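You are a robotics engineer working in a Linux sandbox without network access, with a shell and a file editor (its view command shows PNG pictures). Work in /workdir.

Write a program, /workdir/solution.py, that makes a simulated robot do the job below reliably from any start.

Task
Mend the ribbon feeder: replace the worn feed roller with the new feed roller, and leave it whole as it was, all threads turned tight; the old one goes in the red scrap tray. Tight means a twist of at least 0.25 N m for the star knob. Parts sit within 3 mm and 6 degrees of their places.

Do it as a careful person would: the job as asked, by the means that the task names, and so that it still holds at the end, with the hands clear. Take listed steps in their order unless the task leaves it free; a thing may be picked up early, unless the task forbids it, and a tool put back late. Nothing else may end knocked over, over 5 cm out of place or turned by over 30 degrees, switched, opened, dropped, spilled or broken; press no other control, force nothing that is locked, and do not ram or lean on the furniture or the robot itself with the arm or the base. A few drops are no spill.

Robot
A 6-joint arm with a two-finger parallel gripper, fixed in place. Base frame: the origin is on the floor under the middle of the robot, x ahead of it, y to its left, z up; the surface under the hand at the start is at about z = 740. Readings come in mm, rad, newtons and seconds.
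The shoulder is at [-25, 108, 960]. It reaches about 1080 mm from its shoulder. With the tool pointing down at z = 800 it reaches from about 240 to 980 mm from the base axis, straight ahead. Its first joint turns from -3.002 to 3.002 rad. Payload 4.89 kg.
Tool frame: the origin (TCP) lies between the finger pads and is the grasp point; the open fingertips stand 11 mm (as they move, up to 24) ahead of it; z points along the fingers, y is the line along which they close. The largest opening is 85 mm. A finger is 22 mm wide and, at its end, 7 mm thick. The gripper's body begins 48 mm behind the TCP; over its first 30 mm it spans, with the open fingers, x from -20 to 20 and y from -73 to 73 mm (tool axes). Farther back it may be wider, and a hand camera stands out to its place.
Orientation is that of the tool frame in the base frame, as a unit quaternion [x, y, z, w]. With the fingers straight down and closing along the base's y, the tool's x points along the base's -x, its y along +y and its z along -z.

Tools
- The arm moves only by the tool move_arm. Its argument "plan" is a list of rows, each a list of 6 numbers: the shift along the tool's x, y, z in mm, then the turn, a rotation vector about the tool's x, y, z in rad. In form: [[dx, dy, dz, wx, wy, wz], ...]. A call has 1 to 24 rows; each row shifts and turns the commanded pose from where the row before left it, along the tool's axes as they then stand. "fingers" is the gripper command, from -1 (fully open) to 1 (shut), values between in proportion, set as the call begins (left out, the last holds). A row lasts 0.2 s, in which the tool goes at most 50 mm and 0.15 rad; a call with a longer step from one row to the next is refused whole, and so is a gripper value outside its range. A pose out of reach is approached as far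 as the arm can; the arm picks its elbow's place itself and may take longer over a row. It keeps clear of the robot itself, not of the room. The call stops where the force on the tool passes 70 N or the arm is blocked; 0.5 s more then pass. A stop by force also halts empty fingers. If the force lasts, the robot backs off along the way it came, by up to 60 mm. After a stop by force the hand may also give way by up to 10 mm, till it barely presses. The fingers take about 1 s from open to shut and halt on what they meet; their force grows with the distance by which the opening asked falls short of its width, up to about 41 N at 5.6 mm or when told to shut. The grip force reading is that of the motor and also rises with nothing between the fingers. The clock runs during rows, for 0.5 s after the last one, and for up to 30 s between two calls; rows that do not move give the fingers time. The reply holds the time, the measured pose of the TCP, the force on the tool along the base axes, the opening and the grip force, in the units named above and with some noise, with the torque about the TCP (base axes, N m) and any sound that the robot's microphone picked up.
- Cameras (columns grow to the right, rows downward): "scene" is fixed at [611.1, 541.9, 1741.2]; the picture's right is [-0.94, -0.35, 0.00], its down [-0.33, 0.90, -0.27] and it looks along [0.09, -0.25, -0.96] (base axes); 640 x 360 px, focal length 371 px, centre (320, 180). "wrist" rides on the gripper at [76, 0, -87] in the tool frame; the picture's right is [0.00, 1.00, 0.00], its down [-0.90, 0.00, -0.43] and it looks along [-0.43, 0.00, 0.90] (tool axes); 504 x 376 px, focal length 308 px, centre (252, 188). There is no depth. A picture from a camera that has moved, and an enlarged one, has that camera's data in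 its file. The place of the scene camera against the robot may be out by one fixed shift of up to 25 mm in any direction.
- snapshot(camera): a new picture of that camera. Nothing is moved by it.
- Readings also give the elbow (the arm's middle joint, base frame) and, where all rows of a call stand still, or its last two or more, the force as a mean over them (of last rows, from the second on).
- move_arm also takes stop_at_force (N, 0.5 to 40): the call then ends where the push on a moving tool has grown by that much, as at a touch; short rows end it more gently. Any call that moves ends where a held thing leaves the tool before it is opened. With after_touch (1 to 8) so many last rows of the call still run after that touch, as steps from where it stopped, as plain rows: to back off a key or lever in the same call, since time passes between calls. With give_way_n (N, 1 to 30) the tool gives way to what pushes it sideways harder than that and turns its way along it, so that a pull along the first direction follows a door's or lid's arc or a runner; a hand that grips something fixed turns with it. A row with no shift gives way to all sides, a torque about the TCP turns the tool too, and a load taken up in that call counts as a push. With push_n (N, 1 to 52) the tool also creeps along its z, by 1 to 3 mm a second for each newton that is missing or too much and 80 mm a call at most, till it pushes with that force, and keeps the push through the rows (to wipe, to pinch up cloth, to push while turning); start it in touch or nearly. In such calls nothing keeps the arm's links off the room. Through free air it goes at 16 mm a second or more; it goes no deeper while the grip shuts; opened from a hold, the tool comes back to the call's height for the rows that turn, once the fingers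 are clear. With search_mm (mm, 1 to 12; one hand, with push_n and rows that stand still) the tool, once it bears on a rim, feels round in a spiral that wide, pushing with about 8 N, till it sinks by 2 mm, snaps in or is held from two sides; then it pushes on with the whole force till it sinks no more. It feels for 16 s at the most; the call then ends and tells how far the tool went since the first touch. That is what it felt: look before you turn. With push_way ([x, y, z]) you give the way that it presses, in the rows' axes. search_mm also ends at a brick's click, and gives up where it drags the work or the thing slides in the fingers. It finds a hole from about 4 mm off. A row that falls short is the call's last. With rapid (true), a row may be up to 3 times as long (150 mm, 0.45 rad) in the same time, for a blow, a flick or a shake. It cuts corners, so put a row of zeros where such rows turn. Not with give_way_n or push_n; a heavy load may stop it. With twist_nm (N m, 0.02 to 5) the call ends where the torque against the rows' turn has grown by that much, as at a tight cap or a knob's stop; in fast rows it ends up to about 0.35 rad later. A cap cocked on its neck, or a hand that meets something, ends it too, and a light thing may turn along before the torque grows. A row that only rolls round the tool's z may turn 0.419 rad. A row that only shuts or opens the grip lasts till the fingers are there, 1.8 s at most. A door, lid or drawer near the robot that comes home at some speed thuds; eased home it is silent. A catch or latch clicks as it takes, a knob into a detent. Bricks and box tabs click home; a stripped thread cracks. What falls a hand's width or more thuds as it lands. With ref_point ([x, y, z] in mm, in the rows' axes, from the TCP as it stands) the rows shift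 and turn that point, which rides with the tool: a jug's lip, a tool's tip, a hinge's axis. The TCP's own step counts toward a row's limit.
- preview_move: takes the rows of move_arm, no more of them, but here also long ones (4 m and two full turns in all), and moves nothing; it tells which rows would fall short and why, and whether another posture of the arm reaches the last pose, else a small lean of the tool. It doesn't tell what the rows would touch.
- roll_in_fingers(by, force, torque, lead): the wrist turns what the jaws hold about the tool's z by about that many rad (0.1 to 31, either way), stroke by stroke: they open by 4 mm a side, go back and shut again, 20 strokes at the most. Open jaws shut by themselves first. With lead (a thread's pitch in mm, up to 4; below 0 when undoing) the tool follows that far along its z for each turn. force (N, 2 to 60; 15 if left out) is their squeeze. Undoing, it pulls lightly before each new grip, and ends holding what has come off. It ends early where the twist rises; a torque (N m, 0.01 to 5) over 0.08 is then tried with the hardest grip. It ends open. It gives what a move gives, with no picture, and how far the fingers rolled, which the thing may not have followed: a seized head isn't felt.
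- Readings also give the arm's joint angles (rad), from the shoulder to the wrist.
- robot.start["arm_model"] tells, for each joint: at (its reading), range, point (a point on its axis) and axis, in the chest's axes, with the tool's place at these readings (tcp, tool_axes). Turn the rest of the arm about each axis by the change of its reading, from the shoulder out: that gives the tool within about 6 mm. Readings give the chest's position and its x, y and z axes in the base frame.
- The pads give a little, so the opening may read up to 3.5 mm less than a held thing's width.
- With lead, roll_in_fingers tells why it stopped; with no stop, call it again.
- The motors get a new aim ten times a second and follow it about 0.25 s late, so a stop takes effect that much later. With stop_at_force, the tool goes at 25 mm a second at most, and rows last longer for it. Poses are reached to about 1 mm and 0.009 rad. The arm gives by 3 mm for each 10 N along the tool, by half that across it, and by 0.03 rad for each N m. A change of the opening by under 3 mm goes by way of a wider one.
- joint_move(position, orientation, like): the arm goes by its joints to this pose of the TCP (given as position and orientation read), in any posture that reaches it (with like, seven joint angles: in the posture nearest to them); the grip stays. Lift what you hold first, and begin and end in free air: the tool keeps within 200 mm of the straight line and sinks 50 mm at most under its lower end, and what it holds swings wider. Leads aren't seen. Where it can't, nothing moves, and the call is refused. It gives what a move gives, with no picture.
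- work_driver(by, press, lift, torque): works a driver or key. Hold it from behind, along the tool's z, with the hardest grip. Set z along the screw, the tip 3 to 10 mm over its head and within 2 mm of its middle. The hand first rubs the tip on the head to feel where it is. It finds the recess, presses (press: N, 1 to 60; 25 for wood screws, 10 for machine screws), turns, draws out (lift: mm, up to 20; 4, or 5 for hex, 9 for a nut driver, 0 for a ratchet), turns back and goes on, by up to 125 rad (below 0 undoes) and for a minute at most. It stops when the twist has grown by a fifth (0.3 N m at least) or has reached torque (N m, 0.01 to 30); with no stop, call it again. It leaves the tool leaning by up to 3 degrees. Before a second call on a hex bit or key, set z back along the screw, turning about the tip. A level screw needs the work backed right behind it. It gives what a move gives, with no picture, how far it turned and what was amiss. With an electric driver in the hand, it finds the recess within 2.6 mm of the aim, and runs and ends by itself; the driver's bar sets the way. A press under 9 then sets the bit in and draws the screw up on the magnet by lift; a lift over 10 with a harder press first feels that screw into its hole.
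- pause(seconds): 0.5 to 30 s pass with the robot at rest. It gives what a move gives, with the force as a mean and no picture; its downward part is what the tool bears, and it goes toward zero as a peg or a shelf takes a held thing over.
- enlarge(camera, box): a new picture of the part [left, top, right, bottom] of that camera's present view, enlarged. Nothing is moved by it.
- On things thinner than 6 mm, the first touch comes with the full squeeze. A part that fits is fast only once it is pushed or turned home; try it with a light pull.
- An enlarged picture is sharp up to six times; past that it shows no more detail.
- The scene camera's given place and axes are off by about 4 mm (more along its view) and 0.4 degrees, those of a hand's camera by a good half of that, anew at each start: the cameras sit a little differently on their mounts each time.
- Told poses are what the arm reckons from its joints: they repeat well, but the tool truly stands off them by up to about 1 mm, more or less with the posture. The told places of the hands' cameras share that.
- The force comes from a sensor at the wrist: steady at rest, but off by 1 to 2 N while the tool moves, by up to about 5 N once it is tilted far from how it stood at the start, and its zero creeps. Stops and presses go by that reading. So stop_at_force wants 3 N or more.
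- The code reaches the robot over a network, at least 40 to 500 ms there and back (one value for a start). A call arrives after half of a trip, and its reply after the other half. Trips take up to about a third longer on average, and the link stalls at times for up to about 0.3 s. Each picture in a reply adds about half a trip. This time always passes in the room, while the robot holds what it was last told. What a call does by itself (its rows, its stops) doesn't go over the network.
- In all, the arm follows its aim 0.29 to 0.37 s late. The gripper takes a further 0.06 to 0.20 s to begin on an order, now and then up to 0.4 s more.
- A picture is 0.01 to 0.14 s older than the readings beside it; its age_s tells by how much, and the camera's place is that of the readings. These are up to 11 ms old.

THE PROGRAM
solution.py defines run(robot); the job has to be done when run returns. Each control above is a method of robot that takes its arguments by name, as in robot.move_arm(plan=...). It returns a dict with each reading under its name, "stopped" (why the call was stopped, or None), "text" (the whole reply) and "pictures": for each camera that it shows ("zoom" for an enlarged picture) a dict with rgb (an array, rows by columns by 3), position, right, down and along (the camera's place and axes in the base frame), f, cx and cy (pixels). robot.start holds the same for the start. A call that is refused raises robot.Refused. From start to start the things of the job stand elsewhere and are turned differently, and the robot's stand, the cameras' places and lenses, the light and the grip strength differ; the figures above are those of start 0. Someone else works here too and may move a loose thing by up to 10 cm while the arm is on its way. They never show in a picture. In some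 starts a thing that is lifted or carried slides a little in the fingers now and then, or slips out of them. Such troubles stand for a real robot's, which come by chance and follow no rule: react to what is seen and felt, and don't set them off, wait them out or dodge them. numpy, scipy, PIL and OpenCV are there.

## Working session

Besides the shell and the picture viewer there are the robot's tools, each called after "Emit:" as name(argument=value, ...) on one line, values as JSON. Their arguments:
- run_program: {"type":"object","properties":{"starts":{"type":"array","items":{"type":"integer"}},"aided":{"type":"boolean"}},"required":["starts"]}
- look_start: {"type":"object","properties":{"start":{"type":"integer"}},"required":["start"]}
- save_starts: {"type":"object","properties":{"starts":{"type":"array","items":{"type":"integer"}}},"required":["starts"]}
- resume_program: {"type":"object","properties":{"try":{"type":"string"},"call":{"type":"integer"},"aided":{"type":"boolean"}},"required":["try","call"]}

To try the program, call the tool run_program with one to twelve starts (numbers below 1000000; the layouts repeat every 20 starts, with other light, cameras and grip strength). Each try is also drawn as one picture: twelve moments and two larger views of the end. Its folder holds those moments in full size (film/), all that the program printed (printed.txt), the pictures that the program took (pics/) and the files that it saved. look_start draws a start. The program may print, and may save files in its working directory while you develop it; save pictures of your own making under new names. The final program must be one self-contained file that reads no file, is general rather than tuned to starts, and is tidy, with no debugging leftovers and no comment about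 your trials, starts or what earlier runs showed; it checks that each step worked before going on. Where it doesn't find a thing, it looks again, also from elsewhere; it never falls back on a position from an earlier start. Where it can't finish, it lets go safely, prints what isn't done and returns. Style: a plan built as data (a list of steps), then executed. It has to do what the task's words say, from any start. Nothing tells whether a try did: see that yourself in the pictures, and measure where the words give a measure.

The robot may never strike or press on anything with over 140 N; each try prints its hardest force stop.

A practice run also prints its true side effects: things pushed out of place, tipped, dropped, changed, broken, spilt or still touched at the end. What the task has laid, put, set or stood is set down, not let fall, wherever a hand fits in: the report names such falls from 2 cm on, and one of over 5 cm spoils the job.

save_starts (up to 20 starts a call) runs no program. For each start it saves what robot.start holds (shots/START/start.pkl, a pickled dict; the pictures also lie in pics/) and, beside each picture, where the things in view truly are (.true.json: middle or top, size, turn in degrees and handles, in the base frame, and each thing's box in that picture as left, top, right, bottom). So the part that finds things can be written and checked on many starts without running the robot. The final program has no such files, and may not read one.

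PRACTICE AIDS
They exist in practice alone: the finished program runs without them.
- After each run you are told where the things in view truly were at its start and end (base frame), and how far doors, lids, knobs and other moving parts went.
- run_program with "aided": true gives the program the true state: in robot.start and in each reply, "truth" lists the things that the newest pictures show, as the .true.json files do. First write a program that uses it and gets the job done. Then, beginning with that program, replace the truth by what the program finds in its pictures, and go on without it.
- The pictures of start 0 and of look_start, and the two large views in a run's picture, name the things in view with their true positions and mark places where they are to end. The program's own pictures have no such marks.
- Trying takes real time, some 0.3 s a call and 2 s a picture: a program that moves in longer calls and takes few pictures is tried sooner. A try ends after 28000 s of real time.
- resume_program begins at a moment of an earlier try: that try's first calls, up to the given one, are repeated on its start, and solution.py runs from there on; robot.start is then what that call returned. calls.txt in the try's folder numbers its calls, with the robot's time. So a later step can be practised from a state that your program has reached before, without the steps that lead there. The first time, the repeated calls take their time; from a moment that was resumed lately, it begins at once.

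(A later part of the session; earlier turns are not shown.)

```bash
cd /workdir && cut -c1-170 runs/013_start0/trace.txt | sed -n 1,175p
```

```text
1 PIC 0 scene
2 t 1.7 1 {'fingers': -1.0} [420.1, 454.3, 1048.1] y-0.0 t0.0 j38 F [0.17, -0.35, -0.1] T 0.0 w 85.2  
3 t 5.4 14  [785.1, 291.4, 1060.1] y11.9 t0.3 j0 F [0.44, -0.03, 0.58] T 0.0 w 85.2  
4 PIC 1 wrist
  fit feeder_edges 0.97 [782.3 272.1 735.7] y90.2 t0.1 moved [ 4.   1.5 -4.3]
  fit feeder_edges 0.65 [782.2 332.  735.5] y-89.8 t0.1 moved [ 1.7  1.4 -4.5]
> calibrate
5 t 8.5 8  [781.8, 302.1, 913.0] y12.7 t0.3 j0 F [0.4, -0.24, -0.05] T 0.03 w 85.2  
6 PIC 2 wrist
7 t 11.0 6  [750.2, 294.7, 909.7] y12.8 t15.0 j0 F [0.0, -0.6, 0.6] T 0.03 w 85.2  
8 PIC 3 wrist
9 t 16.3 20  [789.7, 270.2, 911.2] y-77.0 t20.2 j81 F [0.4, -0.92, 0.42] T -0.01 w 85.2  
10 PIC 4 wrist
11 t 22.4 24  [774.4, 334.1, 911.2] y102.7 t20.3 j-81 F [-0.9, 0.7, 0.4] T 0.06 w 85.2  
12 t 23.5 1  [774.5, 334.1, 911.3] y102.7 t20.3 j-81 F [-0.67, 0.7, 0.52] T 0.07 w 85.2  
13 PIC 5 wrist
  fit feeder_edges 0.95 [780.7 271.  740.6] y89.9 t0.2 moved [-1.6 -1.1  4.9]
  feeder [780.7 271.  740.6] y89.9 t0.0 mount [-0.57  0.59 -4.53  0.04 -0.1   0.22] bare [134.99 139.08 125.2 ]
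## done: find the feeder
> locate the star knob
14 t 25.1 1 {'fingers': -1.0} [774.5, 334.1, 911.2] y102.7 t20.3 j-81 F [-0.82, 0.28, 0.25] T 0.07 w 85.2  
15 t 27.7 8  [780.8, 211.4, 909.9] y96.5 t0.2 j-90 F [0.3, 0.1, -0.4] T 0.0 w 85.2  
16 PIC 6 wrist
  fit knob_edges 0.81 [780.5 210.8 818.1] y89.9 t0.1 moved [-0.2 -0.2 -1.5]
  located [780.5 210.8 818.1] y89.9 t0.1
> free_spots the star knob
17 t 29.2 1 {'fingers': -1.0} [780.8, 211.4, 909.9] y96.5 t0.2 j-90 F [0.28, 0.17, -0.44] T 0.0 w 85.2  
18 t 34.1 20  [655.7, 180.8, 1060.9] y4.4 t0.3 j0 F [-0.07, -0.24, -0.18] T -0.01 w 85.2  
19 PIC 7 wrist
> unscrew
> straddle the star knob
20 t 36.2 1 {'fingers': -0.26} [655.7, 180.8, 1060.9] y4.5 t0.3 j0 F [-0.1, -0.01, -0.17] T 0.0 w 54.4  
21 t 41.8 23  [779.7, 211.2, 861.2] y-90.1 t0.1 j96 F [-0.3, 0.0, -0.2] T 0.02 w 54.4  
22 PIC 8 wrist
  fit knob_edges 0.89 [780.4 210.6 818.8] y90.0 t0.7 moved [-0.  -0.2  0.7]
23 t 43.5 2  [780.1, 210.9, 861.7] y-90.1 t0.1 j96 F [-0.2, -1.1, 0.8] T 0.0 w 54.4  
24 t 45.5 2 {'stop_at_force': 6} [780.1, 210.9, 833.3] y-90.1 t0.3 j96 F [-0.2, -0.9, 0.8] T 0.0 w 54.4  
25 PIC 9 wrist
  fit knob_edges 0.86 [780.4 210.7 819.3] y89.9 t0.6 moved [-0.1  0.1  0.5]
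26 t 47.2 2  [780.2, 210.9, 833.3] y-90.1 t0.1 j96 F [0.03, -0.86, 0.42] T 0.01 w 54.4  
27 t 49.0 1 {'fingers': 1.0} [780.2, 210.9, 833.4] y-90.1 t0.1 j96 F [0.26, -0.69, 0.61] T -0.01 w 33.6  
28 t 52.7 14  [781.1, 209.3, 834.4] y150.0 t0.2 j-144 F [3.65, -3.95, -6.25] T -0.02 w 33.6  
29 t 54.7 1 {'fingers': -0.17} [781.1, 209.3, 834.4] y150.2 t0.2 j-144 F [-0.6, -0.61, -0.49] T 0.01 w 50.0  
30 t 58.2 13  [780.3, 210.7, 833.1] y-89.8 t0.3 j96 F [0.09, -0.33, -0.08] T 0.0 w 50.0  
31 t 59.5 2  [780.3, 210.7, 833.1] y-89.8 t0.3 j96 F [-0.2, -0.22, 0.01] T 0.0 w 50.0  
32 t 61.2 1 {'fingers': 1.0} [780.1, 210.7, 833.2] y-89.8 t0.3 j96 F [-1.1, -0.46, 0.42] T 0.0 w 33.6  
33 t 65.0 14  [780.8, 209.2, 834.4] y150.5 t0.1 j-144 F [3.65, -4.85, -6.36] T -0.04 w 33.6  
34 t 67.3 1 {'fingers': -0.17} [780.8, 209.2, 834.4] y150.5 t0.1 j-145 F [0.49, -0.45, 0.13] T 0.0 w 50.0  
35 t 70.9 13  [780.1, 210.9, 833.4] y-89.8 t0.3 j96 F [-0.13, -0.26, 0.17] T 0.01 w 50.0  
36 t 72.2 2  [780.1, 210.9, 833.4] y-89.8 t0.3 j96 F [0.01, -0.31, 0.0] T 0.01 w 50.0  
37 t 73.9 1 {'fingers': 1.0} [780.1, 210.9, 833.6] y-89.8 t0.4 j96 F [0.25, -0.44, 0.32] T 0.02 w 33.6  
38 t 77.7 14  [781.0, 209.2, 834.3] y150.2 t0.2 j-144 F [4.44, -4.3, -6.13] T 0.0 w 33.6  
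39 t 79.6 1 {'fingers': -0.17} [781.0, 209.1, 834.4] y150.5 t0.2 j-144 F [-0.02, 0.14, -0.02] T 0.0 w 50.0  
40 t 83.1 13  [780.3, 210.7, 832.9] y-90.2 t0.1 j96 F [0.29, -1.08, 0.51] T 0.0 w 50.0  
41 t 84.5 2  [780.3, 210.7, 832.9] y-90.2 t0.1 j96 F [0.07, -1.2, 0.44] T 0.0 w 50.0  
42 t 86.2 1 {'fingers': 1.0} [780.2, 210.7, 833.0] y-90.2 t0.1 j96 F [-0.59, -1.07, 0.71] T 0.0 w 33.6  
43 t 89.9 14  [780.9, 209.2, 834.0] y150.5 t0.1 j-144 F [4.4, -4.01, -7.04] T -0.03 w 33.6  
44 t 91.9 1 {'fingers': -0.17} [780.9, 209.2, 834.0] y150.5 t0.1 j-145 F [0.45, -0.79, 0.32] T -0.01 w 50.0  
45 t 95.4 13  [780.1, 210.7, 833.5] y-89.8 t0.2 j96 F [0.05, -0.39, 0.21] T 0.01 w 50.0  
46 t 96.7 2  [780.2, 210.8, 833.5] y-89.8 t0.2 j96 F [0.44, -0.62, 0.13] T 0.01 w 50.0  
47 t 98.3 1 {'fingers': 1.0} [780.0, 210.8, 833.6] y-89.8 t0.1 j96 F [0.16, -0.66, 0.64] T -0.01 w 33.6  
48 t 102.0 14  [780.9, 209.3, 834.5] y150.2 t0.0 j-144 F [4.24, -4.49, -6.19] T 0.0 w 33.6  
49 t 103.9 1 {'fingers': -0.17} [780.9, 209.2, 834.5] y150.3 t0.1 j-144 F [0.0, -0.75, 0.68] T -0.01 w 50.0  
50 t 107.5 13  [780.2, 210.7, 833.4] y-90.1 t0.3 j96 F [0.17, 0.08, 0.12] T 0.02 w 50.0  
51 t 108.8 2  [780.2, 210.7, 833.4] y-90.0 t0.3 j96 F [0.31, 0.22, -0.11] T 0.01 w 50.0  
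52 t 110.5 1 {'fingers': 1.0} [779.9, 210.8, 833.5] y-90.0 t0.1 j96 F [-0.93, 0.29, 0.3] T 0.0 w 33.6  
53 t 114.3 14  [781.0, 209.2, 834.5] y150.3 t0.3 j-144 F [3.79, -3.59, -6.16] T -0.05 w 33.6  
54 t 116.2 1 {'fingers': -0.17} [781.0, 209.1, 834.5] y150.5 t0.2 j-144 F [-0.16, 0.18, 0.35] T -0.01 w 50.0  
55 t 119.7 13  [780.1, 210.9, 833.4] y-90.0 t0.2 j96 F [0.24, -0.31, 0.38] T 0.03 w 50.0  
56 t 121.0 2  [780.1, 210.9, 833.5] y-90.0 t0.2 j96 F [0.25, -0.22, -0.15] T 0.01 w 50.0  
57 t 122.8 1 {'fingers': 1.0} [780.0, 210.9, 833.6] y-90.0 t0.2 j96 F [-0.5, 0.01, 0.29] T -0.01 w 33.6  
58 t 126.5 14  [781.0, 209.3, 834.5] y150.2 t0.2 j-144 F [3.52, -4.4, -5.98] T -0.03 w 33.6  
59 t 128.3 1 {'fingers': -0.17} [781.1, 209.3, 834.5] y150.5 t0.1 j-144 F [0.06, -0.82, 0.02] T 0.0 w 50.0  
60 t 131.8 13  [780.4, 210.8, 833.5] y-89.8 t0.3 j96 F [0.44, -0.82, 0.7] T 0.02 w 50.0  
61 t 133.2 2  [780.4, 210.8, 833.5] y-89.8 t0.3 j96 F [0.57, -1.01, 0.61] T 0.01 w 50.0  
62 t 134.9 1 {'fingers': 1.0} [780.2, 210.9, 833.6] y-89.8 t0.2 j96 F [0.0, -0.46, 0.66] T 0.0 w 33.6  
63 t 138.6 14  [780.9, 209.5, 834.5] y150.3 t0.0 j-144 F [3.62, -4.48, -6.2] T -0.05 w 33.6  
64 t 140.6 1 {'fingers': -0.17} [780.9, 209.4, 834.5] y150.5 t0.1 j-145 F [0.09, -0.32, 0.24] T 0.0 w 50.0  
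65 t 144.1 13  [780.2, 210.7, 833.1] y-89.8 t0.2 j96 F [0.19, -0.32, 0.23] T 0.03 w 50.0  
66 t 145.4 2  [780.3, 210.7, 833.2] y-89.7 t0.2 j96 F [-0.28, -0.26, 0.54] T 0.03 w 50.0  
67 t 147.2 1 {'fingers': 1.0} [780.0, 210.8, 833.3] y-90.2 t0.3 j96 F [-0.15, -0.09, 0.6] T 0.02 w 33.6  
68 t 150.9 14  [780.9, 209.2, 834.1] y150.1 t0.1 j-144 F [4.37, -4.2, -6.16] T -0.03 w 33.6  
69 t 153.3 1 {'fingers': -0.17} [780.9, 209.1, 834.1] y150.2 t0.1 j-144 F [0.53, -0.72, 0.59] T 0.0 w 50.0  
70 t 156.8 13  [780.3, 211.0, 833.5] y-90.0 t0.2 j96 F [-0.48, -0.35, 0.17] T -0.01 w 50.0  
71 t 158.2 2  [780.3, 211.0, 833.5] y-89.8 t0.2 j96 F [-0.55, -0.41, -0.01] T 0.0 w 50.0  
72 t 159.9 1 {'fingers': 1.0} [780.1, 211.0, 833.6] y-90.0 t0.2 j96 F [-0.96, -0.02, 0.46] T -0.01 w 33.6  
73 t 163.6 14  [780.2, 211.1, 837.3] y150.1 t0.0 j-144 F [-0.16, -0.09, -0.59] T 0.01 w 33.6  
> lift the star knob
74 t 165.1 1 {'stop_at_force': 12} [780.2, 211.2, 852.7] y150.1 t0.1 j-144 F [0.2, 0.3, -0.7] T -0.02 w 33.6  
> check_grip
75 PIC 10 wrist
  fit knob_edges 0.83 [778.7 213.4 844.6] y150.3 t0.8 moved [ 3.7 -0.8  3.4]
  in_hand [-2.4 -1.1  8.1] [-0.1 -0.8 -0.2] at [778.7 213.4 844.6] y150.3 t0.8
76 t 167.8 6  [657.1, 178.8, 852.5] y150.1 t0.7 j-146 F [-0.15, -1.14, -0.02] T 0.01 w 33.6  
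77 t 169.1 2  [656.9, 179.0, 860.7] y150.1 t0.7 j-146 F [0.0, -0.3, 0.1] T -0.02 w 33.6  
> check_grip
78 PIC 11 wrist
  fit knob_edges 0.93 [655.9 180.7 853.3] y150.2 t0.6 moved [ 0.5 -0.4  0.7]
  in_hand [-1.8 -1.   7.4] [-0.1 -0.  -0.1] at [655.9 180.7 853.3] y150.2 t0.6
> lower
79 t 170.8 2  [656.6, 179.8, 860.5] y150.1 t0.5 j-146 F [-0.7, -1.0, -0.3] T -0.01 w 33.6  
80 t 176.4 12 {'stop_at_force': 4.5} [656.9, 179.6, 763.3] y150.1 t0.0 j-146 F [0.0, -0.4, 0.4] T 0.02 w 33.6 stopped in row 11: the force on the tool changed by as much 
81 t 177.7 2  [656.9, 179.6, 763.4] y150.1 t0.0 j-146 F [-0.3, 0.0, 0.3] T 0.03 w 33.6  
82 t 179.2 5 {'stop_at_force': 4.5} [656.9, 179.6, 763.3] y150.1 t0.0 j-146 F [-0.3, -0.1, 0.5] T 0.02 w 33.6 stopped in row 4: the force on the tool changed by as much a
< lower 2.299871390413955
> release
83 t 180.8 1 {'fingers': -0.21} [656.9, 179.6, 763.4] y150.1 t0.0 j-146 F [-0.48, 0.11, 0.11] T 0.01 w 52.0  
> locate the star knob
84 t 182.5 1 {'fingers': -1.0} [656.9, 179.6, 763.4] y150.1 t0.0 j-146 F [-0.56, -0.08, -0.4] T 0.02 w 84.8  
85 t 184.8 7  [656.1, 181.3, 875.8] y150.1 t0.0 j-146 F [0.7, -0.8, -0.2] T -0.01 w 84.8  
86 PIC 12 wrist
  fit knob_edges 0.94 [656.5 180.9 753.5] y149.6 t0.3 moved [-1.3 -0.4 -2.4]
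  located [656.5 180.9 753.5] y149.6 t0.3
## done: unscrew the star knob and set it aside
> locate the bridge
87 t 186.4 1 {'fingers': -1.0} [656.1, 181.3, 875.7] y150.1 t0.0 j-146 F [0.13, -0.28, 0.22] T 0.0 w 84.8  
88 t 188.9 8  [780.6, 270.6, 890.5] y150.1 t0.0 j-140 F [0.38, 0.01, 0.44] T 0.0 w 84.8  
89 PIC 13 wrist
  fit bridge_edges 0.97 [780.9 270.2 800.6] y89.7 t0.8 moved [ 0.2 -0.8 -0. ]
  located [780.9 270.2 800.6] y89.7 t0.8
> free_spots the bridge
90 t 190.4 1 {'fingers': -1.0} [780.6, 270.6, 890.7] y150.1 t0.0 j-140 F [-0.36, -0.34, 0.13] T 0.01 w 84.8  
91 t 196.1 24  [655.4, 300.4, 1060.3] y15.1 t0.4 j0 F [-0.3, -1.1, 0.3] T 0.0 w 84.8  
92 t 197.5 2  [655.4, 300.5, 1060.1] y15.1 t0.3 j0 F [-0.57, -1.31, 0.38] T -0.01 w 84.8  
93 PIC 14 wrist
> straddle the bridge
94 t 199.6 1 {'fingers': -0.18} [655.4, 300.5, 1060.2] y15.1 t0.3 j0 F [-0.59, -1.21, 0.38] T 0.01 w 50.0  
95 t 204.7 21  [781.3, 269.5, 836.5] y89.5 t0.6 j-79 F [0.0, -0.3, 0.3] T 0.04 w 50.0  
96 PIC 15 wrist
  fit bridge_edges 0.93 [780.6 270.3 800.8] y89.9 t0.4 moved [-0.3  0.2  0.2]
97 t 206.4 2  [781.0, 270.5, 836.8] y90.0 t0.1 j-80 F [0.2, -0.5, 0.1] T 0.03 w 50.0  
98 t 208.0 1 {'stop_at_force': 6} [780.1, 270.3, 821.2] y90.0 t0.1 j-80 F [0.0, 0.3, 0.6] T 0.03 w 50.0  
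99 PIC 16 wrist
  fit bridge_edges 0.91 [780.6 270.4 801.1] y89.9 t0.3 moved [0.1 0.  0.2]
100 t 209.9 1 {'fingers': 1.0} [780.1, 270.3, 821.3] y90.0 t0.1 j-80 F [-0.06, -0.46, 0.59] T 0.01 w 30.0  
> lift the bridge
101 t 212.4 2 {'stop_at_force': 12} [780.1, 270.5, 860.0] y90.0 t0.1 j-80 F [-0.4, -1.0, -1.8] T 0.0 w 30.0  
> check_grip
102 PIC 17 wrist
  fit bridge_edges 0.98 [780.4 270.5 839.7] y89.9 t0.4 moved [-0.3 -0.1 -0.1]
  in_hand [ 0.1 -0.3 20.3] [ 0.1 -0.3  0.1] at [780.4 270.5 839.7] y89.9 t0.4
103 t 214.9 6  [652.5, 310.4, 860.2] y90.0 t0.3 j-74 F [-0.3, -0.28, -1.49] T 0.01 w 30.0  
> check_grip
104 PIC 18 wrist
  fit bridge_edges 0.94 [652.9 310.4 839.5] y90.0 t0.3 moved [ 0.2  0.1 -0.4]
  in_hand [ 0.  -0.5 20.7] [ 0.1 -0.3  0. ] at [652.9 310.4 839.5] y90.0 t0.3
> lower
105 t 216.6 2  [652.5, 310.4, 860.1] y90.0 t0.3 j-74 F [0.1, -0.2, -1.1] T 0.01 w 30.0  
106 t 222.1 12 {'stop_at_force': 4.5} [652.7, 310.8, 767.4] y90.0 t0.3 j-74 F [-0.3, -0.1, -1.0] T 0.02 w 30.0 stopped in row 11: the force on the tool changed by as much
< lower 0.08827271815800941
> release
107 t 223.7 1 {'fingers': -0.13} [652.2, 310.7, 767.4] y90.0 t0.3 j-74 F [-0.05, -0.63, -0.02] T 0.02 w 48.4  
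> locate the bridge
108 t 225.4 1 {'fingers': -1.0} [652.2, 310.8, 767.4] y90.0 t0.6 j-74 F [0.59, -0.39, -0.1] T 0.0 w 85.2  
109 t 227.7 7  [653.1, 310.9, 875.9] y90.0 t0.2 j-74 F [-1.4, -0.2, 0.4] T 0.01 w 85.2  
110 PIC 19 wrist
  fit bridge_edges 0.98 [652.7 310.4 746.4] y90.0 t0.2 moved [-0.4 -0.3 -0.3]
  located [652.7 310.4 746.4] y90.0 t0.2
## done: lift off the bridge and set it aside
> locate the worn roller
111 t 229.2 1 {'fingers': -1.0} [653.1, 310.9, 875.8] y90.0 t0.2 j-74 F [-1.01, -0.46, 0.54] T 0.0 w 85.2  
112 t 231.8 8  [780.0, 288.1, 875.7] y90.0 t0.2 j-78 F [0.0, -1.1, 0.5] T 0.01 w 85.2  
113 PIC 20 wrist
  fit roller 0.91 [780.6 286.7 773.8] y89.9 t0.2 moved [-0.2 -1.3  0.1]
  located [780.6 286.7 773.8] y89.9 t0.2
114 t 233.3 1 {'fingers': -1.0} [780.0, 288.1, 875.7] y90.0 t0.2 j-78 F [-0.4, -0.99, 0.43] T 0.0 w 85.2  
115 t 237.8 18  [759.7, 457.5, 1060.4] y24.0 t0.2 j0 F [-0.08, -0.41, 0.24] T -0.01 w 85.2  
116 PIC 21 wrist
> tray_in
  fit tray_edges 0.96 [750.8 556.3 740.6] y0.0 t0.0 moved [ 0.1  2.8 -0. ]
< tray_in True
> straddle the worn roller
117 t 239.8 1 {'fingers': -0.62} [759.8, 457.4, 1060.5] y24.1 t0.2 j-0 F [0.66, -0.39, 0.38] T 0.0 w 69.2  
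118 t 244.7 20  [780.6, 286.7, 820.6] y77.8 t0.2 j-66 F [0.43, -0.28, 0.09] T 0.04 w 69.2  
119 PIC 22 wrist
```

```bash
cd /workdir && cut -c1-150 runs/013_start0/trace.txt | sed -n '176,520p' | grep -v -e "^> " -e PIC | sed -n '1,400p' | awk 'NR<=25 || NR>=105' | cut -c1-130
```

```text
  fit roller 0.80 [780.4 286.6 774.5] y89.9 t0.4 moved [-0.2 -0.1  0.7]
120 t 246.4 2  [780.4, 286.7, 821.9] y77.8 t0.2 j-66 F [-0.4, -0.6, 0.3] T 0.01 w 69.2  
121 t 248.7 2 {'stop_at_force': 6} [779.7, 286.3, 788.2] y77.8 t0.2 j-66 F [-0.3, -0.4, 0.2] T 0.03 w 69.2  
  fit roller 0.74 [780.5 286.4 774.6] y89.9 t0.3 moved [ 0.1 -0.2  0.1]
123 t 251.5 1 {'fingers': 1.0} [779.7, 286.3, 788.6] y77.8 t0.2 j-66 F [-0.25, -0.52, 0.34] T 0.03 w 50.0  
124 t 255.3 4 {'stop_at_force': 12} [779.7, 286.2, 860.3] y77.8 t0.2 j-66 F [0.4, -0.7, -0.9] T -0.01 w 50.0  
  fit roller 0.77 [780.3 286.9 845.8] y89.9 t0.4 moved [-0.2  0.6 -0.5]
  in_hand [-0.7 -0.4 14.5] [  0.    0.5 -12.1] at [780.3 286.9 845.8] y89.9 t0.4
126 t 258.4 9  [749.8, 555.0, 859.9] y89.8 t0.5 j-60 F [-0.72, -0.36, -0.23] T 0.02 w 50.0  
  fit roller 0.68 [750.4 555.4 845.3] y102.0 t0.4 moved [ 0.2 -0.5 -0.1]
  fit roller 0.68 [750.4 555.4 845.3] y102.0 t0.4 moved [ 0.2 -0.5 -0.1]
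  in_hand [-0.3 -0.6 14.6] [  0.1   0.9 -12.1] at [750.4 555.4 845.3] y102.0 t0.4
  fit tray_edges 0.93 [750.7 555.9 740.4] y-0.0 t0.0 moved [-0.1 -0.5 -0.2]
< tray_in True
128 t 260.4 2  [750.6, 555.9, 860.4] y89.9 t0.9 j-60 F [0.1, -0.3, -1.5] T 0.02 w 50.0  
129 t 265.6 11 {'stop_at_force': 4.5} [750.8, 555.6, 777.1] y89.9 t0.9 j-60 F [0.2, -0.3, 1.5] T 0.02 w 50.0 stopped in row 11: th
< lower 0.9068158236843828
130 t 267.1 1 {'fingers': -0.44} [750.8, 555.5, 777.1] y89.9 t0.9 j-60 F [0.53, -0.27, 0.82] T 0.03 w 61.2  
131 t 268.7 1 {'fingers': -1.0} [750.8, 555.5, 777.1] y89.9 t0.9 j-60 F [0.71, -0.06, 0.52] T 0.03 w 85.2  
132 t 271.0 7  [751.0, 556.3, 875.1] y90.4 t0.2 j-60 F [0.1, -1.1, -0.8] T 0.02 w 85.2  
  fit roller 0.91 [751.  556.7 761.4] y102.0 t0.5 moved [-0.3  0.6 -1.1]
  located [751.  556.7 761.4] y102.0 t0.5
## done: put the worn roller in the scrap tray
134 t 272.5 1 {'fingers': -1.0} [751.1, 556.3, 875.1] y90.4 t0.2 j-60 F [-0.24, -0.51, -0.75] T 0.0 w 85.2  
135 t 277.6 21  [780.4, 271.7, 1061.3] y10.6 t0.3 j0 F [0.16, -0.97, -0.09] T 0.0 w 85.2  
191 t 365.4 2  [653.0, 311.2, 782.6] y90.0 t0.3 j-74 F [-0.1, -1.6, -0.1] T 0.04 w 50.4  
192 t 366.9 1 {'stop_at_force': 6} [653.1, 309.9, 767.6] y90.0 t0.1 j-74 F [0.1, -1.3, 0.2] T 0.03 w 50.4  
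  fit bridge_edges 0.88 [652.7 310.6 746.6] y89.9 t0.4 moved [-0.1  0.1 -0.2]
194 t 369.1 1 {'fingers': 1.0} [653.1, 310.0, 767.2] y90.0 t0.3 j-74 F [-0.04, -1.57, -0.11] T 0.04 w 30.0  
195 t 373.7 5 {'stop_at_force': 12} [653.4, 310.3, 860.5] y90.0 t0.1 j-74 F [0.1, -1.2, -1.1] T -0.01 w 30.0  
  fit bridge_edges 0.94 [653.5 310.9 839.7] y90.0 t0.5 moved [ 0.5 -0.  -0.1]
  in_hand [-0.6 -0.1 20.8] [-0.2 -0.6  0. ] at [653.5 310.9 839.7] y90.0 t0.5
197 t 376.2 6  [781.1, 270.3, 860.6] y90.0 t0.6 j-79 F [0.3, -1.31, -0.84] T 0.0 w 30.0  
  fit bridge_edges 0.98 [781.6 270.7 840.1] y89.9 t0.1 moved [0.4 0.  0.3]
  in_hand [-0.6 -0.5 20.5] [-0.1 -0.5  0.1] at [781.6 270.7 840.1] y89.9 t0.1
  fit feeder_edges 1.00 [780.8 271.  740.6] y90.0 t0.0 moved [ 0.1  0.  -0. ]
199 t 378.0 2  [781.1, 270.4, 860.6] y90.0 t0.6 j-79 F [-0.1, -0.7, -0.6] T 0.0 w 30.0  
200 t 381.5 21 {'stop_at_force': 4.5} [780.6, 270.9, 833.5] y90.0 t0.6 j-79 F [-0.1, -1.7, -0.5] T 0.01 w 30.0 stopped in row 12: 
201 t 382.8 2  [780.7, 270.6, 834.5] y90.0 t0.6 j-79 F [0.6, -1.1, -0.7] T 0.01 w 30.0  
202 t 385.8 11 {'stop_at_force': 4.5} [780.6, 270.6, 821.3] y90.0 t0.4 j-79 F [-0.5, -0.6, 0.4] T 0.03 w 30.0 stopped in row 11: t
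< lower 0.20093960348287965
  fit bridge_edges 0.93 [781.2 270.9 801.2] y90.0 t0.2 moved [ 0.1 -0.1  0.4]
  in_hand [-0.5 -0.6 20.1] [ 0.  -0.6  0. ] at [781.2 270.9 801.2] y90.0 t0.2
204 t 387.8 1 {'fingers': -0.13} [780.6, 270.5, 821.3] y90.0 t0.3 j-79 F [-0.42, -1.42, 0.41] T 0.01 w 48.4  
205 t 389.5 1 {'fingers': -1.0} [780.6, 270.5, 821.4] y90.0 t0.6 j-79 F [0.02, -1.34, 0.8] T 0.02 w 85.2  
206 t 392.0 8  [780.6, 270.6, 891.1] y90.0 t0.2 j-79 F [-0.3, -1.5, 0.5] T 0.02 w 85.2  
  fit bridge_edges 0.98 [781.4 271.  801.1] y90.0 t0.3 moved [ 0.2  0.1 -0.1]
  located [781.4 271.  801.1] y90.0 t0.3
## done: put the bridge back on its pins
208 t 393.5 1 {'fingers': -1.0} [780.6, 270.7, 891.1] y90.0 t0.2 j-79 F [-0.18, -1.2, 0.63] T 0.02 w 85.2  
209 t 396.0 8  [656.5, 180.9, 876.0] y90.0 t0.1 j-85 F [-0.3, -1.3, 0.1] T 0.02 w 85.2  
  fit knob_edges 1.00 [656.3 181.2 752.7] y149.7 t0.4 moved [-0.2  0.3 -0.7]
  located [656.3 181.2 752.7] y149.7 t0.4
211 t 398.1 1 {'fingers': -0.26} [656.5, 181.0, 875.9] y90.0 t0.2 j-85 F [-0.61, -0.94, 0.31] T 0.02 w 54.4  
212 t 403.9 24  [656.7, 181.0, 795.7] y-30.0 t0.4 j34 F [0.31, -1.46, 0.02] T 0.03 w 54.4  
  fit knob_edges 0.92 [656.6 181.2 753.1] y149.4 t0.1 moved [ 0.3 -0.1  0.3]
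214 t 405.6 2  [656.7, 181.1, 795.8] y-30.6 t0.1 j35 F [0.0, -1.6, -0.1] T 0.03 w 54.4  
215 t 407.7 2 {'stop_at_force': 6} [656.9, 181.1, 767.7] y-30.6 t0.1 j35 F [-0.1, -1.6, 0.5] T 0.02 w 54.4  
  fit knob_edges 0.71 [656.4 181.1 753.4] y149.3 t0.2 moved [-0.2 -0.1  0.3]
217 t 409.8 1 {'fingers': 1.0} [656.9, 181.1, 767.8] y-30.6 t0.1 j35 F [0.41, -1.45, 0.74] T 0.03 w 33.6  
218 t 414.4 5 {'stop_at_force': 12} [656.5, 180.9, 860.6] y-30.6 t0.1 j35 F [-0.3, -1.5, -0.3] T 0.0 w 33.6  
  fit knob_edges 0.80 [656.7 181.9 845.6] y149.1 t0.3 moved [ 0.7  1.1 -0.5]
  in_hand [ 0.4  1.  15. ] [   0.3   -0.1 -179.7] at [656.7 181.9 845.6] y149.1 t0.3
220 t 420.1 22  [781.5, 212.2, 860.5] y126.0 t0.2 j-120 F [-0.22, -1.5, -0.32] T 0.0 w 33.6  
  fit knob_edges 0.97 [781.9 212.6 845.6] y-54.1 t0.3 moved [1.  1.3 0. ]
  in_hand [-0.1 -0.5 14.9] [  -0.    -0.4 -179.9] at [781.9 212.6 845.6] y-54.1 t0.3
222 t 421.8 2  [781.5, 212.2, 860.4] y125.9 t0.3 j-120 F [-0.69, -2.14, -0.33] T 0.01 w 33.6  
223 t 423.2 2  [780.2, 210.0, 860.4] y125.9 t0.4 j-120 F [-0.6, -0.8, -0.1] T 0.02 w 33.6  
  fit knob_edges 0.98 [780.7 211.  845.5] y-54.1 t0.2 moved [0.2 0.5 0.1]
  in_hand [-0.4 -1.  14.9] [  0.2   0.4 180. ] at [780.7 211.  845.5] y-54.1 t0.2
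  fit feeder_edges 0.99 [780.7 270.4 740.6] y90.0 t0.0 moved [-0.  -0.6 -0. ]
225 t 424.9 2  [780.2, 210.2, 860.3] y125.9 t0.4 j-120 F [-0.6, -1.1, -0.4] T 0.01 w 33.6  
226 t 427.6 9 {'stop_at_force': 4.5} [779.7, 210.2, 841.2] y125.9 t0.4 j-120 F [-0.3, -1.2, 1.0] T 0.01 w 33.6 stopped in row 8: t
< lower -0.6648763060136389
  fit knob_edges 0.81 [780.2 210.9 826.5] y-54.1 t0.1 moved [ 0.  -0.3  0.2]
  in_hand [-0.2 -0.8 14.7] [  0.7   0.4 180. ] at [780.2 210.9 826.5] y-54.1 t0.1
228 t 429.1 1  [779.7, 210.2, 841.2] y125.9 t0.4 j-120 F [-1.7, 1.1, 2.9] T 0.01 w 33.6  
229 t 432.6 13  [779.9, 209.2, 840.5] y-113.9 t0.1 j120 F [-0.94, -0.11, 4.61] T 0.05 w 33.6  
230 t 434.3 4  [779.8, 209.2, 840.5] y-114.0 t0.1 j120 F [2.25, -0.63, -8.2] T 0.01 w 33.6  
231 t 435.4 1  [779.8, 209.1, 840.5] y-114.0 t0.0 j120 F [-1.5, -1.5, -2.1] T -0.01 w 33.6  
232 t 437.0 1 {'fingers': -0.17} [780.0, 209.2, 840.8] y-114.0 t0.2 j120 F [-0.33, -0.91, 0.06] T 0.02 w 50.0  
233 t 438.7 1 {'fingers': -1.0} [780.0, 209.2, 840.7] y-114.0 t0.2 j120 F [-0.07, -0.68, 0.79] T 0.02 w 85.2  
234 t 441.3 8  [778.7, 208.9, 915.7] y-114.0 t0.2 j120 F [0.1, -1.4, -0.7] T 0.0 w 85.2  
  fit knob_edges 0.90 [780.7 210.6 825.3] y66.1 t0.4 moved [-0.3 -0.7 -0.5]
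  located [780.7 210.6 825.3] y66.1 t0.4
236 t 443.4 1 {'fingers': -0.26} [778.7, 208.9, 915.6] y-114.0 t0.2 j120 F [-0.05, -1.08, -0.02] T 0.0 w 54.0  
237 t 449.1 24  [780.2, 210.5, 915.5] y71.9 t0.3 j-66 F [-0.8, -1.5, 0.2] T 0.02 w 54.0  
238 t 453.0 15  [781.3, 210.8, 868.4] y126.0 t0.4 j-120 F [-0.2, -1.5, 0.9] T 0.04 w 54.0  
  fit knob_edges 0.86 [780.3 211.  825.3] y65.9 t0.1 moved [-0.4  0.5  0. ]
240 t 454.7 2  [781.0, 211.9, 868.5] y126.0 t0.4 j-120 F [-0.6, -1.0, 0.5] T 0.03 w 54.0  
241 t 456.8 2 {'stop_at_force': 6} [780.9, 211.4, 840.2] y126.0 t0.4 j-120 F [-0.1, -1.6, 1.1] T 0.03 w 54.0  
  fit knob_edges 0.86 [780.3 211.2 825.4] y66.0 t0.1 moved [0.1 0.1 0.1]
243 t 458.9 1 {'fingers': 1.0} [779.5, 210.9, 840.4] y125.9 t0.3 j-120 F [-2.49, -1.85, 2.17] T 0.0 w 33.6  
244 t 463.6 13 {'twist_nm': 0.12} [779.6, 208.5, 839.5] y-114.2 t0.3 j120 F [-5.47, -7.14, 3.84] T 0.03 w 33.6  
245 t 465.6 1 {'fingers': -0.17} [779.5, 208.5, 839.5] y-114.4 t0.3 j120 F [0.0, -1.58, 1.03] T 0.01 w 50.0  
246 t 469.1 13  [780.8, 211.1, 838.9] y125.7 t0.1 j-120 F [-0.33, -1.32, 0.45] T 0.0 w 50.0  
247 t 470.8 1 {'fingers': 1.0} [779.9, 210.2, 839.2] y125.7 t0.3 j-120 F [-2.51, -3.57, 1.58] T 0.01 w 33.6  
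248 t 474.4 13 {'twist_nm': 0.12} [779.7, 209.6, 838.4] y-113.9 t0.3 j120 F [-1.7, -7.37, 2.63] T 0.05 w 33.6  
249 t 476.3 1 {'fingers': -0.17} [779.6, 209.5, 838.4] y-113.9 t0.2 j120 F [-0.13, -1.02, -0.02] T 0.02 w 50.0  
250 t 479.9 13  [780.6, 211.6, 837.6] y125.7 t0.1 j-120 F [-0.26, -1.16, 0.23] T 0.02 w 50.0  
251 t 481.6 1 {'fingers': 1.0} [779.3, 210.7, 838.0] y125.7 t0.3 j-120 F [-3.08, -2.29, 1.38] T 0.0 w 33.6  
252 t 485.9 13 {'twist_nm': 0.12} [779.7, 208.7, 837.2] y-114.5 t0.3 j120 F [-4.6, -8.03, 3.32] T 0.04 w 33.6  
253 t 487.9 1 {'fingers': -0.17} [779.6, 208.6, 837.2] y-114.7 t0.3 j121 F [-0.15, -1.29, 0.62] T 0.01 w 50.0  
254 t 491.4 13  [780.4, 211.6, 836.5] y126.0 t0.3 j-120 F [-0.08, -1.03, 0.15] T 0.02 w 50.0  
255 t 493.1 1 {'fingers': 1.0} [779.3, 210.9, 836.9] y125.9 t0.3 j-120 F [-2.66, -2.6, 1.09] T 0.01 w 33.6  
256 t 496.7 13 {'twist_nm': 0.12} [779.5, 208.7, 835.9] y-114.6 t0.3 j121 F [-3.29, -6.79, 3.29] T 0.05 w 33.6  
257 t 498.6 1 {'fingers': -0.17} [779.4, 208.6, 835.9] y-114.8 t0.3 j121 F [-0.38, -1.39, 0.23] T 0.01 w 50.0  
258 t 502.1 13  [780.4, 211.0, 835.2] y125.9 t0.1 j-120 F [-0.13, -1.49, 0.91] T 0.01 w 50.0  
259 t 503.7 1 {'fingers': 1.0} [779.6, 210.3, 835.2] y125.9 t0.1 j-120 F [-2.22, -2.61, 1.24] T -0.01 w 33.6  
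260 t 508.0 13 {'twist_nm': 0.12} [779.8, 209.3, 834.4] y-114.2 t0.3 j120 F [-3.08, -7.17, 0.83] T -0.01 w 33.6  
261 t 509.9 1 {'fingers': -0.17} [779.8, 209.2, 834.4] y-114.3 t0.3 j120 F [-0.5, -1.72, -0.07] T 0.0 w 50.0  
262 t 513.5 13  [780.4, 211.3, 833.6] y125.7 t0.1 j-120 F [-0.33, -1.39, 0.43] T 0.02 w 50.0  
263 t 515.2 1 {'fingers': 1.0} [779.5, 210.5, 834.1] y125.7 t0.1 j-120 F [-3.3, -2.72, 1.06] T 0.0 w 33.6  
264 t 519.9 13 {'twist_nm': 0.12} [779.8, 209.0, 833.4] y-114.6 t0.1 j121 F [-2.94, -7.67, 0.57] T 0.05 w 33.6  
265 t 521.9 1 {'fingers': -0.17} [779.7, 209.0, 833.4] y-114.7 t0.1 j121 F [-0.08, -1.58, 0.52] T -0.01 w 50.0  
266 t 525.4 13  [780.8, 211.2, 833.1] y125.7 t0.1 j-120 F [-0.27, -1.4, 0.56] T 0.04 w 50.0  
267 t 527.2 1 {'fingers': 1.0} [779.6, 210.3, 833.7] y125.7 t0.1 j-120 F [-3.39, -2.95, 1.12] T 0.02 w 33.6  
268 t 531.5 13 {'twist_nm': 0.12} [779.6, 209.2, 832.8] y-114.2 t0.2 j120 F [-4.14, -6.75, 2.63] T 0.05 w 33.6  
269 t 533.5 1 {'fingers': -0.17} [779.6, 209.1, 832.8] y-114.2 t0.2 j120 F [-0.7, -1.02, 0.7] T 0.01 w 50.0  
270 t 537.0 13  [780.5, 211.5, 832.0] y125.8 t0.1 j-120 F [0.21, -1.13, -0.02] T 0.01 w 50.0  
271 t 538.7 1 {'fingers': 1.0} [779.5, 210.7, 832.4] y125.8 t0.1 j-120 F [-2.19, -2.55, 0.92] T -0.01 w 33.6  
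272 t 543.9 13 {'twist_nm': 0.12} [779.7, 208.8, 831.5] y-114.4 t0.2 j120 F [-4.32, -8.11, 3.09] T 0.04 w 33.6 stopped in row 13: 
273 t 545.4 1 {'fingers': -0.17} [779.7, 208.8, 831.6] y-114.4 t0.2 j120 F [-0.74, -1.2, -0.04] T 0.02 w 50.0  
274 t 547.1 1 {'fingers': -1.0} [779.7, 208.8, 831.6] y-114.4 t0.2 j120 F [-0.55, -1.05, -0.02] T 0.03 w 85.2  
275 t 549.7 8  [780.2, 209.1, 906.5] y-114.4 t0.2 j120 F [-0.7, -1.5, 0.2] T 0.02 w 85.2  
  fit knob_edges 0.90 [780.2 210.4 817.9] y-114.4 t0.7 moved [ 0.5 -0.4  0.9]
  located [780.2 210.4 817.9] y-114.4 t0.7
## done: screw the star knob back on
277 t 551.2 1 {'fingers': -1.0} [780.2, 209.1, 906.5] y-114.4 t0.2 j120 F [-0.71, -1.68, 0.41] T 0.02 w 85.2  
278 t 552.9 4  [780.0, 210.2, 907.7] y-114.4 t0.2 j120 F [0.0, -1.8, -0.4] T 0.01 w 85.2  
  fit knob_edges 0.89 [780.3 210.4 818.1] y-114.2 t0.9 moved [ 0.1 -0.   0.2]
  located [780.3 210.4 818.1] y-114.2 t0.9
280 t 555.0 1 {'fingers': -0.26} [780.0, 210.2, 907.7] y-114.4 t0.2 j120 F [-0.27, -1.49, -0.21] T 0.0 w 54.0  
281 t 560.8 24  [780.0, 210.0, 908.1] y66.1 t0.9 j-60 F [-0.3, -1.2, 0.1] T 0.03 w 54.0  
282 t 562.7 5  [780.3, 210.0, 860.8] y66.0 t0.9 j-60 F [-0.1, -1.4, 0.5] T 0.01 w 54.0  
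  fit knob_edges 0.86 [780.6 211.  818.7] y-114.5 t0.5 moved [0.3 0.6 0.6]
284 t 564.4 2  [780.8, 211.5, 862.1] y65.5 t0.1 j-59 F [-0.2, -0.4, 0.0] T 0.01 w 54.0  
285 t 566.5 2 {'stop_at_force': 6} [780.0, 210.9, 833.7] y65.5 t0.1 j-59 F [-0.3, -1.0, 0.6] T 0.02 w 54.0  
  fit knob_edges 0.84 [780.7 210.9 819.4] y-114.4 t0.3 moved [ 0.1 -0.1  0.7]
287 t 568.2 2  [780.0, 210.9, 833.6] y65.5 t0.1 j-59 F [0.0, -1.11, 0.45] T 0.02 w 54.0  
288 t 569.9 1 {'fingers': 1.0} [780.5, 210.7, 833.9] y65.5 t0.2 j-59 F [0.39, -1.29, 0.6] T 0.03 w 33.6  
289 t 571.3 1  [780.3, 210.7, 833.7] y63.0 t0.2 j-57 F [-0.5, -0.8, 2.5] T 0.13 w 33.6  
290 t 572.4 1  [780.3, 210.6, 833.7] y60.0 t0.2 j-54 F [0.5, -1.3, 3.0] T 0.17 w 33.6  
291 t 573.5 1  [780.3, 210.6, 833.7] y57.2 t0.2 j-51 F [0.0, -2.5, 3.4] T 0.19 w 33.6  
292 t 574.6 1  [780.4, 210.6, 833.7] y54.1 t0.1 j-48 F [-0.8, -1.0, 3.3] T 0.21 w 33.6  
293 t 575.8 1  [780.4, 210.5, 833.7] y51.4 t0.1 j-45 F [-1.3, -2.6, 2.7] T 0.18 w 33.6  
294 t 576.9 1  [780.5, 210.5, 833.6] y48.2 t0.1 j-42 F [1.4, 1.2, 0.7] T 0.37 w 33.6  
295 t 578.0 1  [780.5, 210.5, 833.5] y45.4 t0.1 j-39 F [0.5, -1.0, 0.1] T 0.41 w 33.6  
296 t 579.2 1  [780.6, 210.4, 833.4] y42.5 t0.1 j-36 F [-0.1, -0.2, 0.7] T 0.59 w 33.6  
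297 t 580.3 1  [780.6, 210.4, 833.4] y39.7 t0.1 j-34 F [-0.4, -3.9, 0.8] T 0.4 w 34.0  
298 t 581.4 1  [780.6, 210.4, 833.3] y37.0 t0.2 j-31 F [-1.1, -2.6, 0.9] T 0.52 w 34.0  
299 t 582.5 1  [780.7, 210.3, 833.3] y33.9 t0.3 j-28 F [1.6, -1.6, -0.3] T 0.76 w 34.0  
300 t 583.7 1  [780.7, 210.3, 833.3] y31.2 t0.3 j-25 F [1.7, -1.8, 0.3] T 0.84 w 34.0  
301 t 585.2 1 {'fingers': -0.17} [780.7, 210.6, 833.3] y29.7 t0.3 j-23 F [-0.46, -0.8, 0.41] T 0.01 w 49.2  
302 t 586.9 1 {'fingers': -1.0} [780.7, 210.6, 833.3] y29.7 t0.3 j-23 F [-0.35, -0.5, 0.47] T 0.01 w 85.2  
303 t 589.5 8  [780.6, 210.4, 909.4] y29.7 t0.3 j-23 F [-0.5, -0.6, -0.4] T 0.0 w 85.2  
  fit knob_edges 0.97 [780.9 210.7 818.5] y-87.3 t0.2 moved [ 0.2 -0.2 -0.9]
  located [780.9 210.7 818.5] y-87.3 t0.2
## done: tighten the star knob
305 t 592.0 6  [781.0, 210.8, 1060.7] y29.7 t0.3 j-23 F [-0.78, -1.29, 1.24] T 0.0 w 85.2  
```

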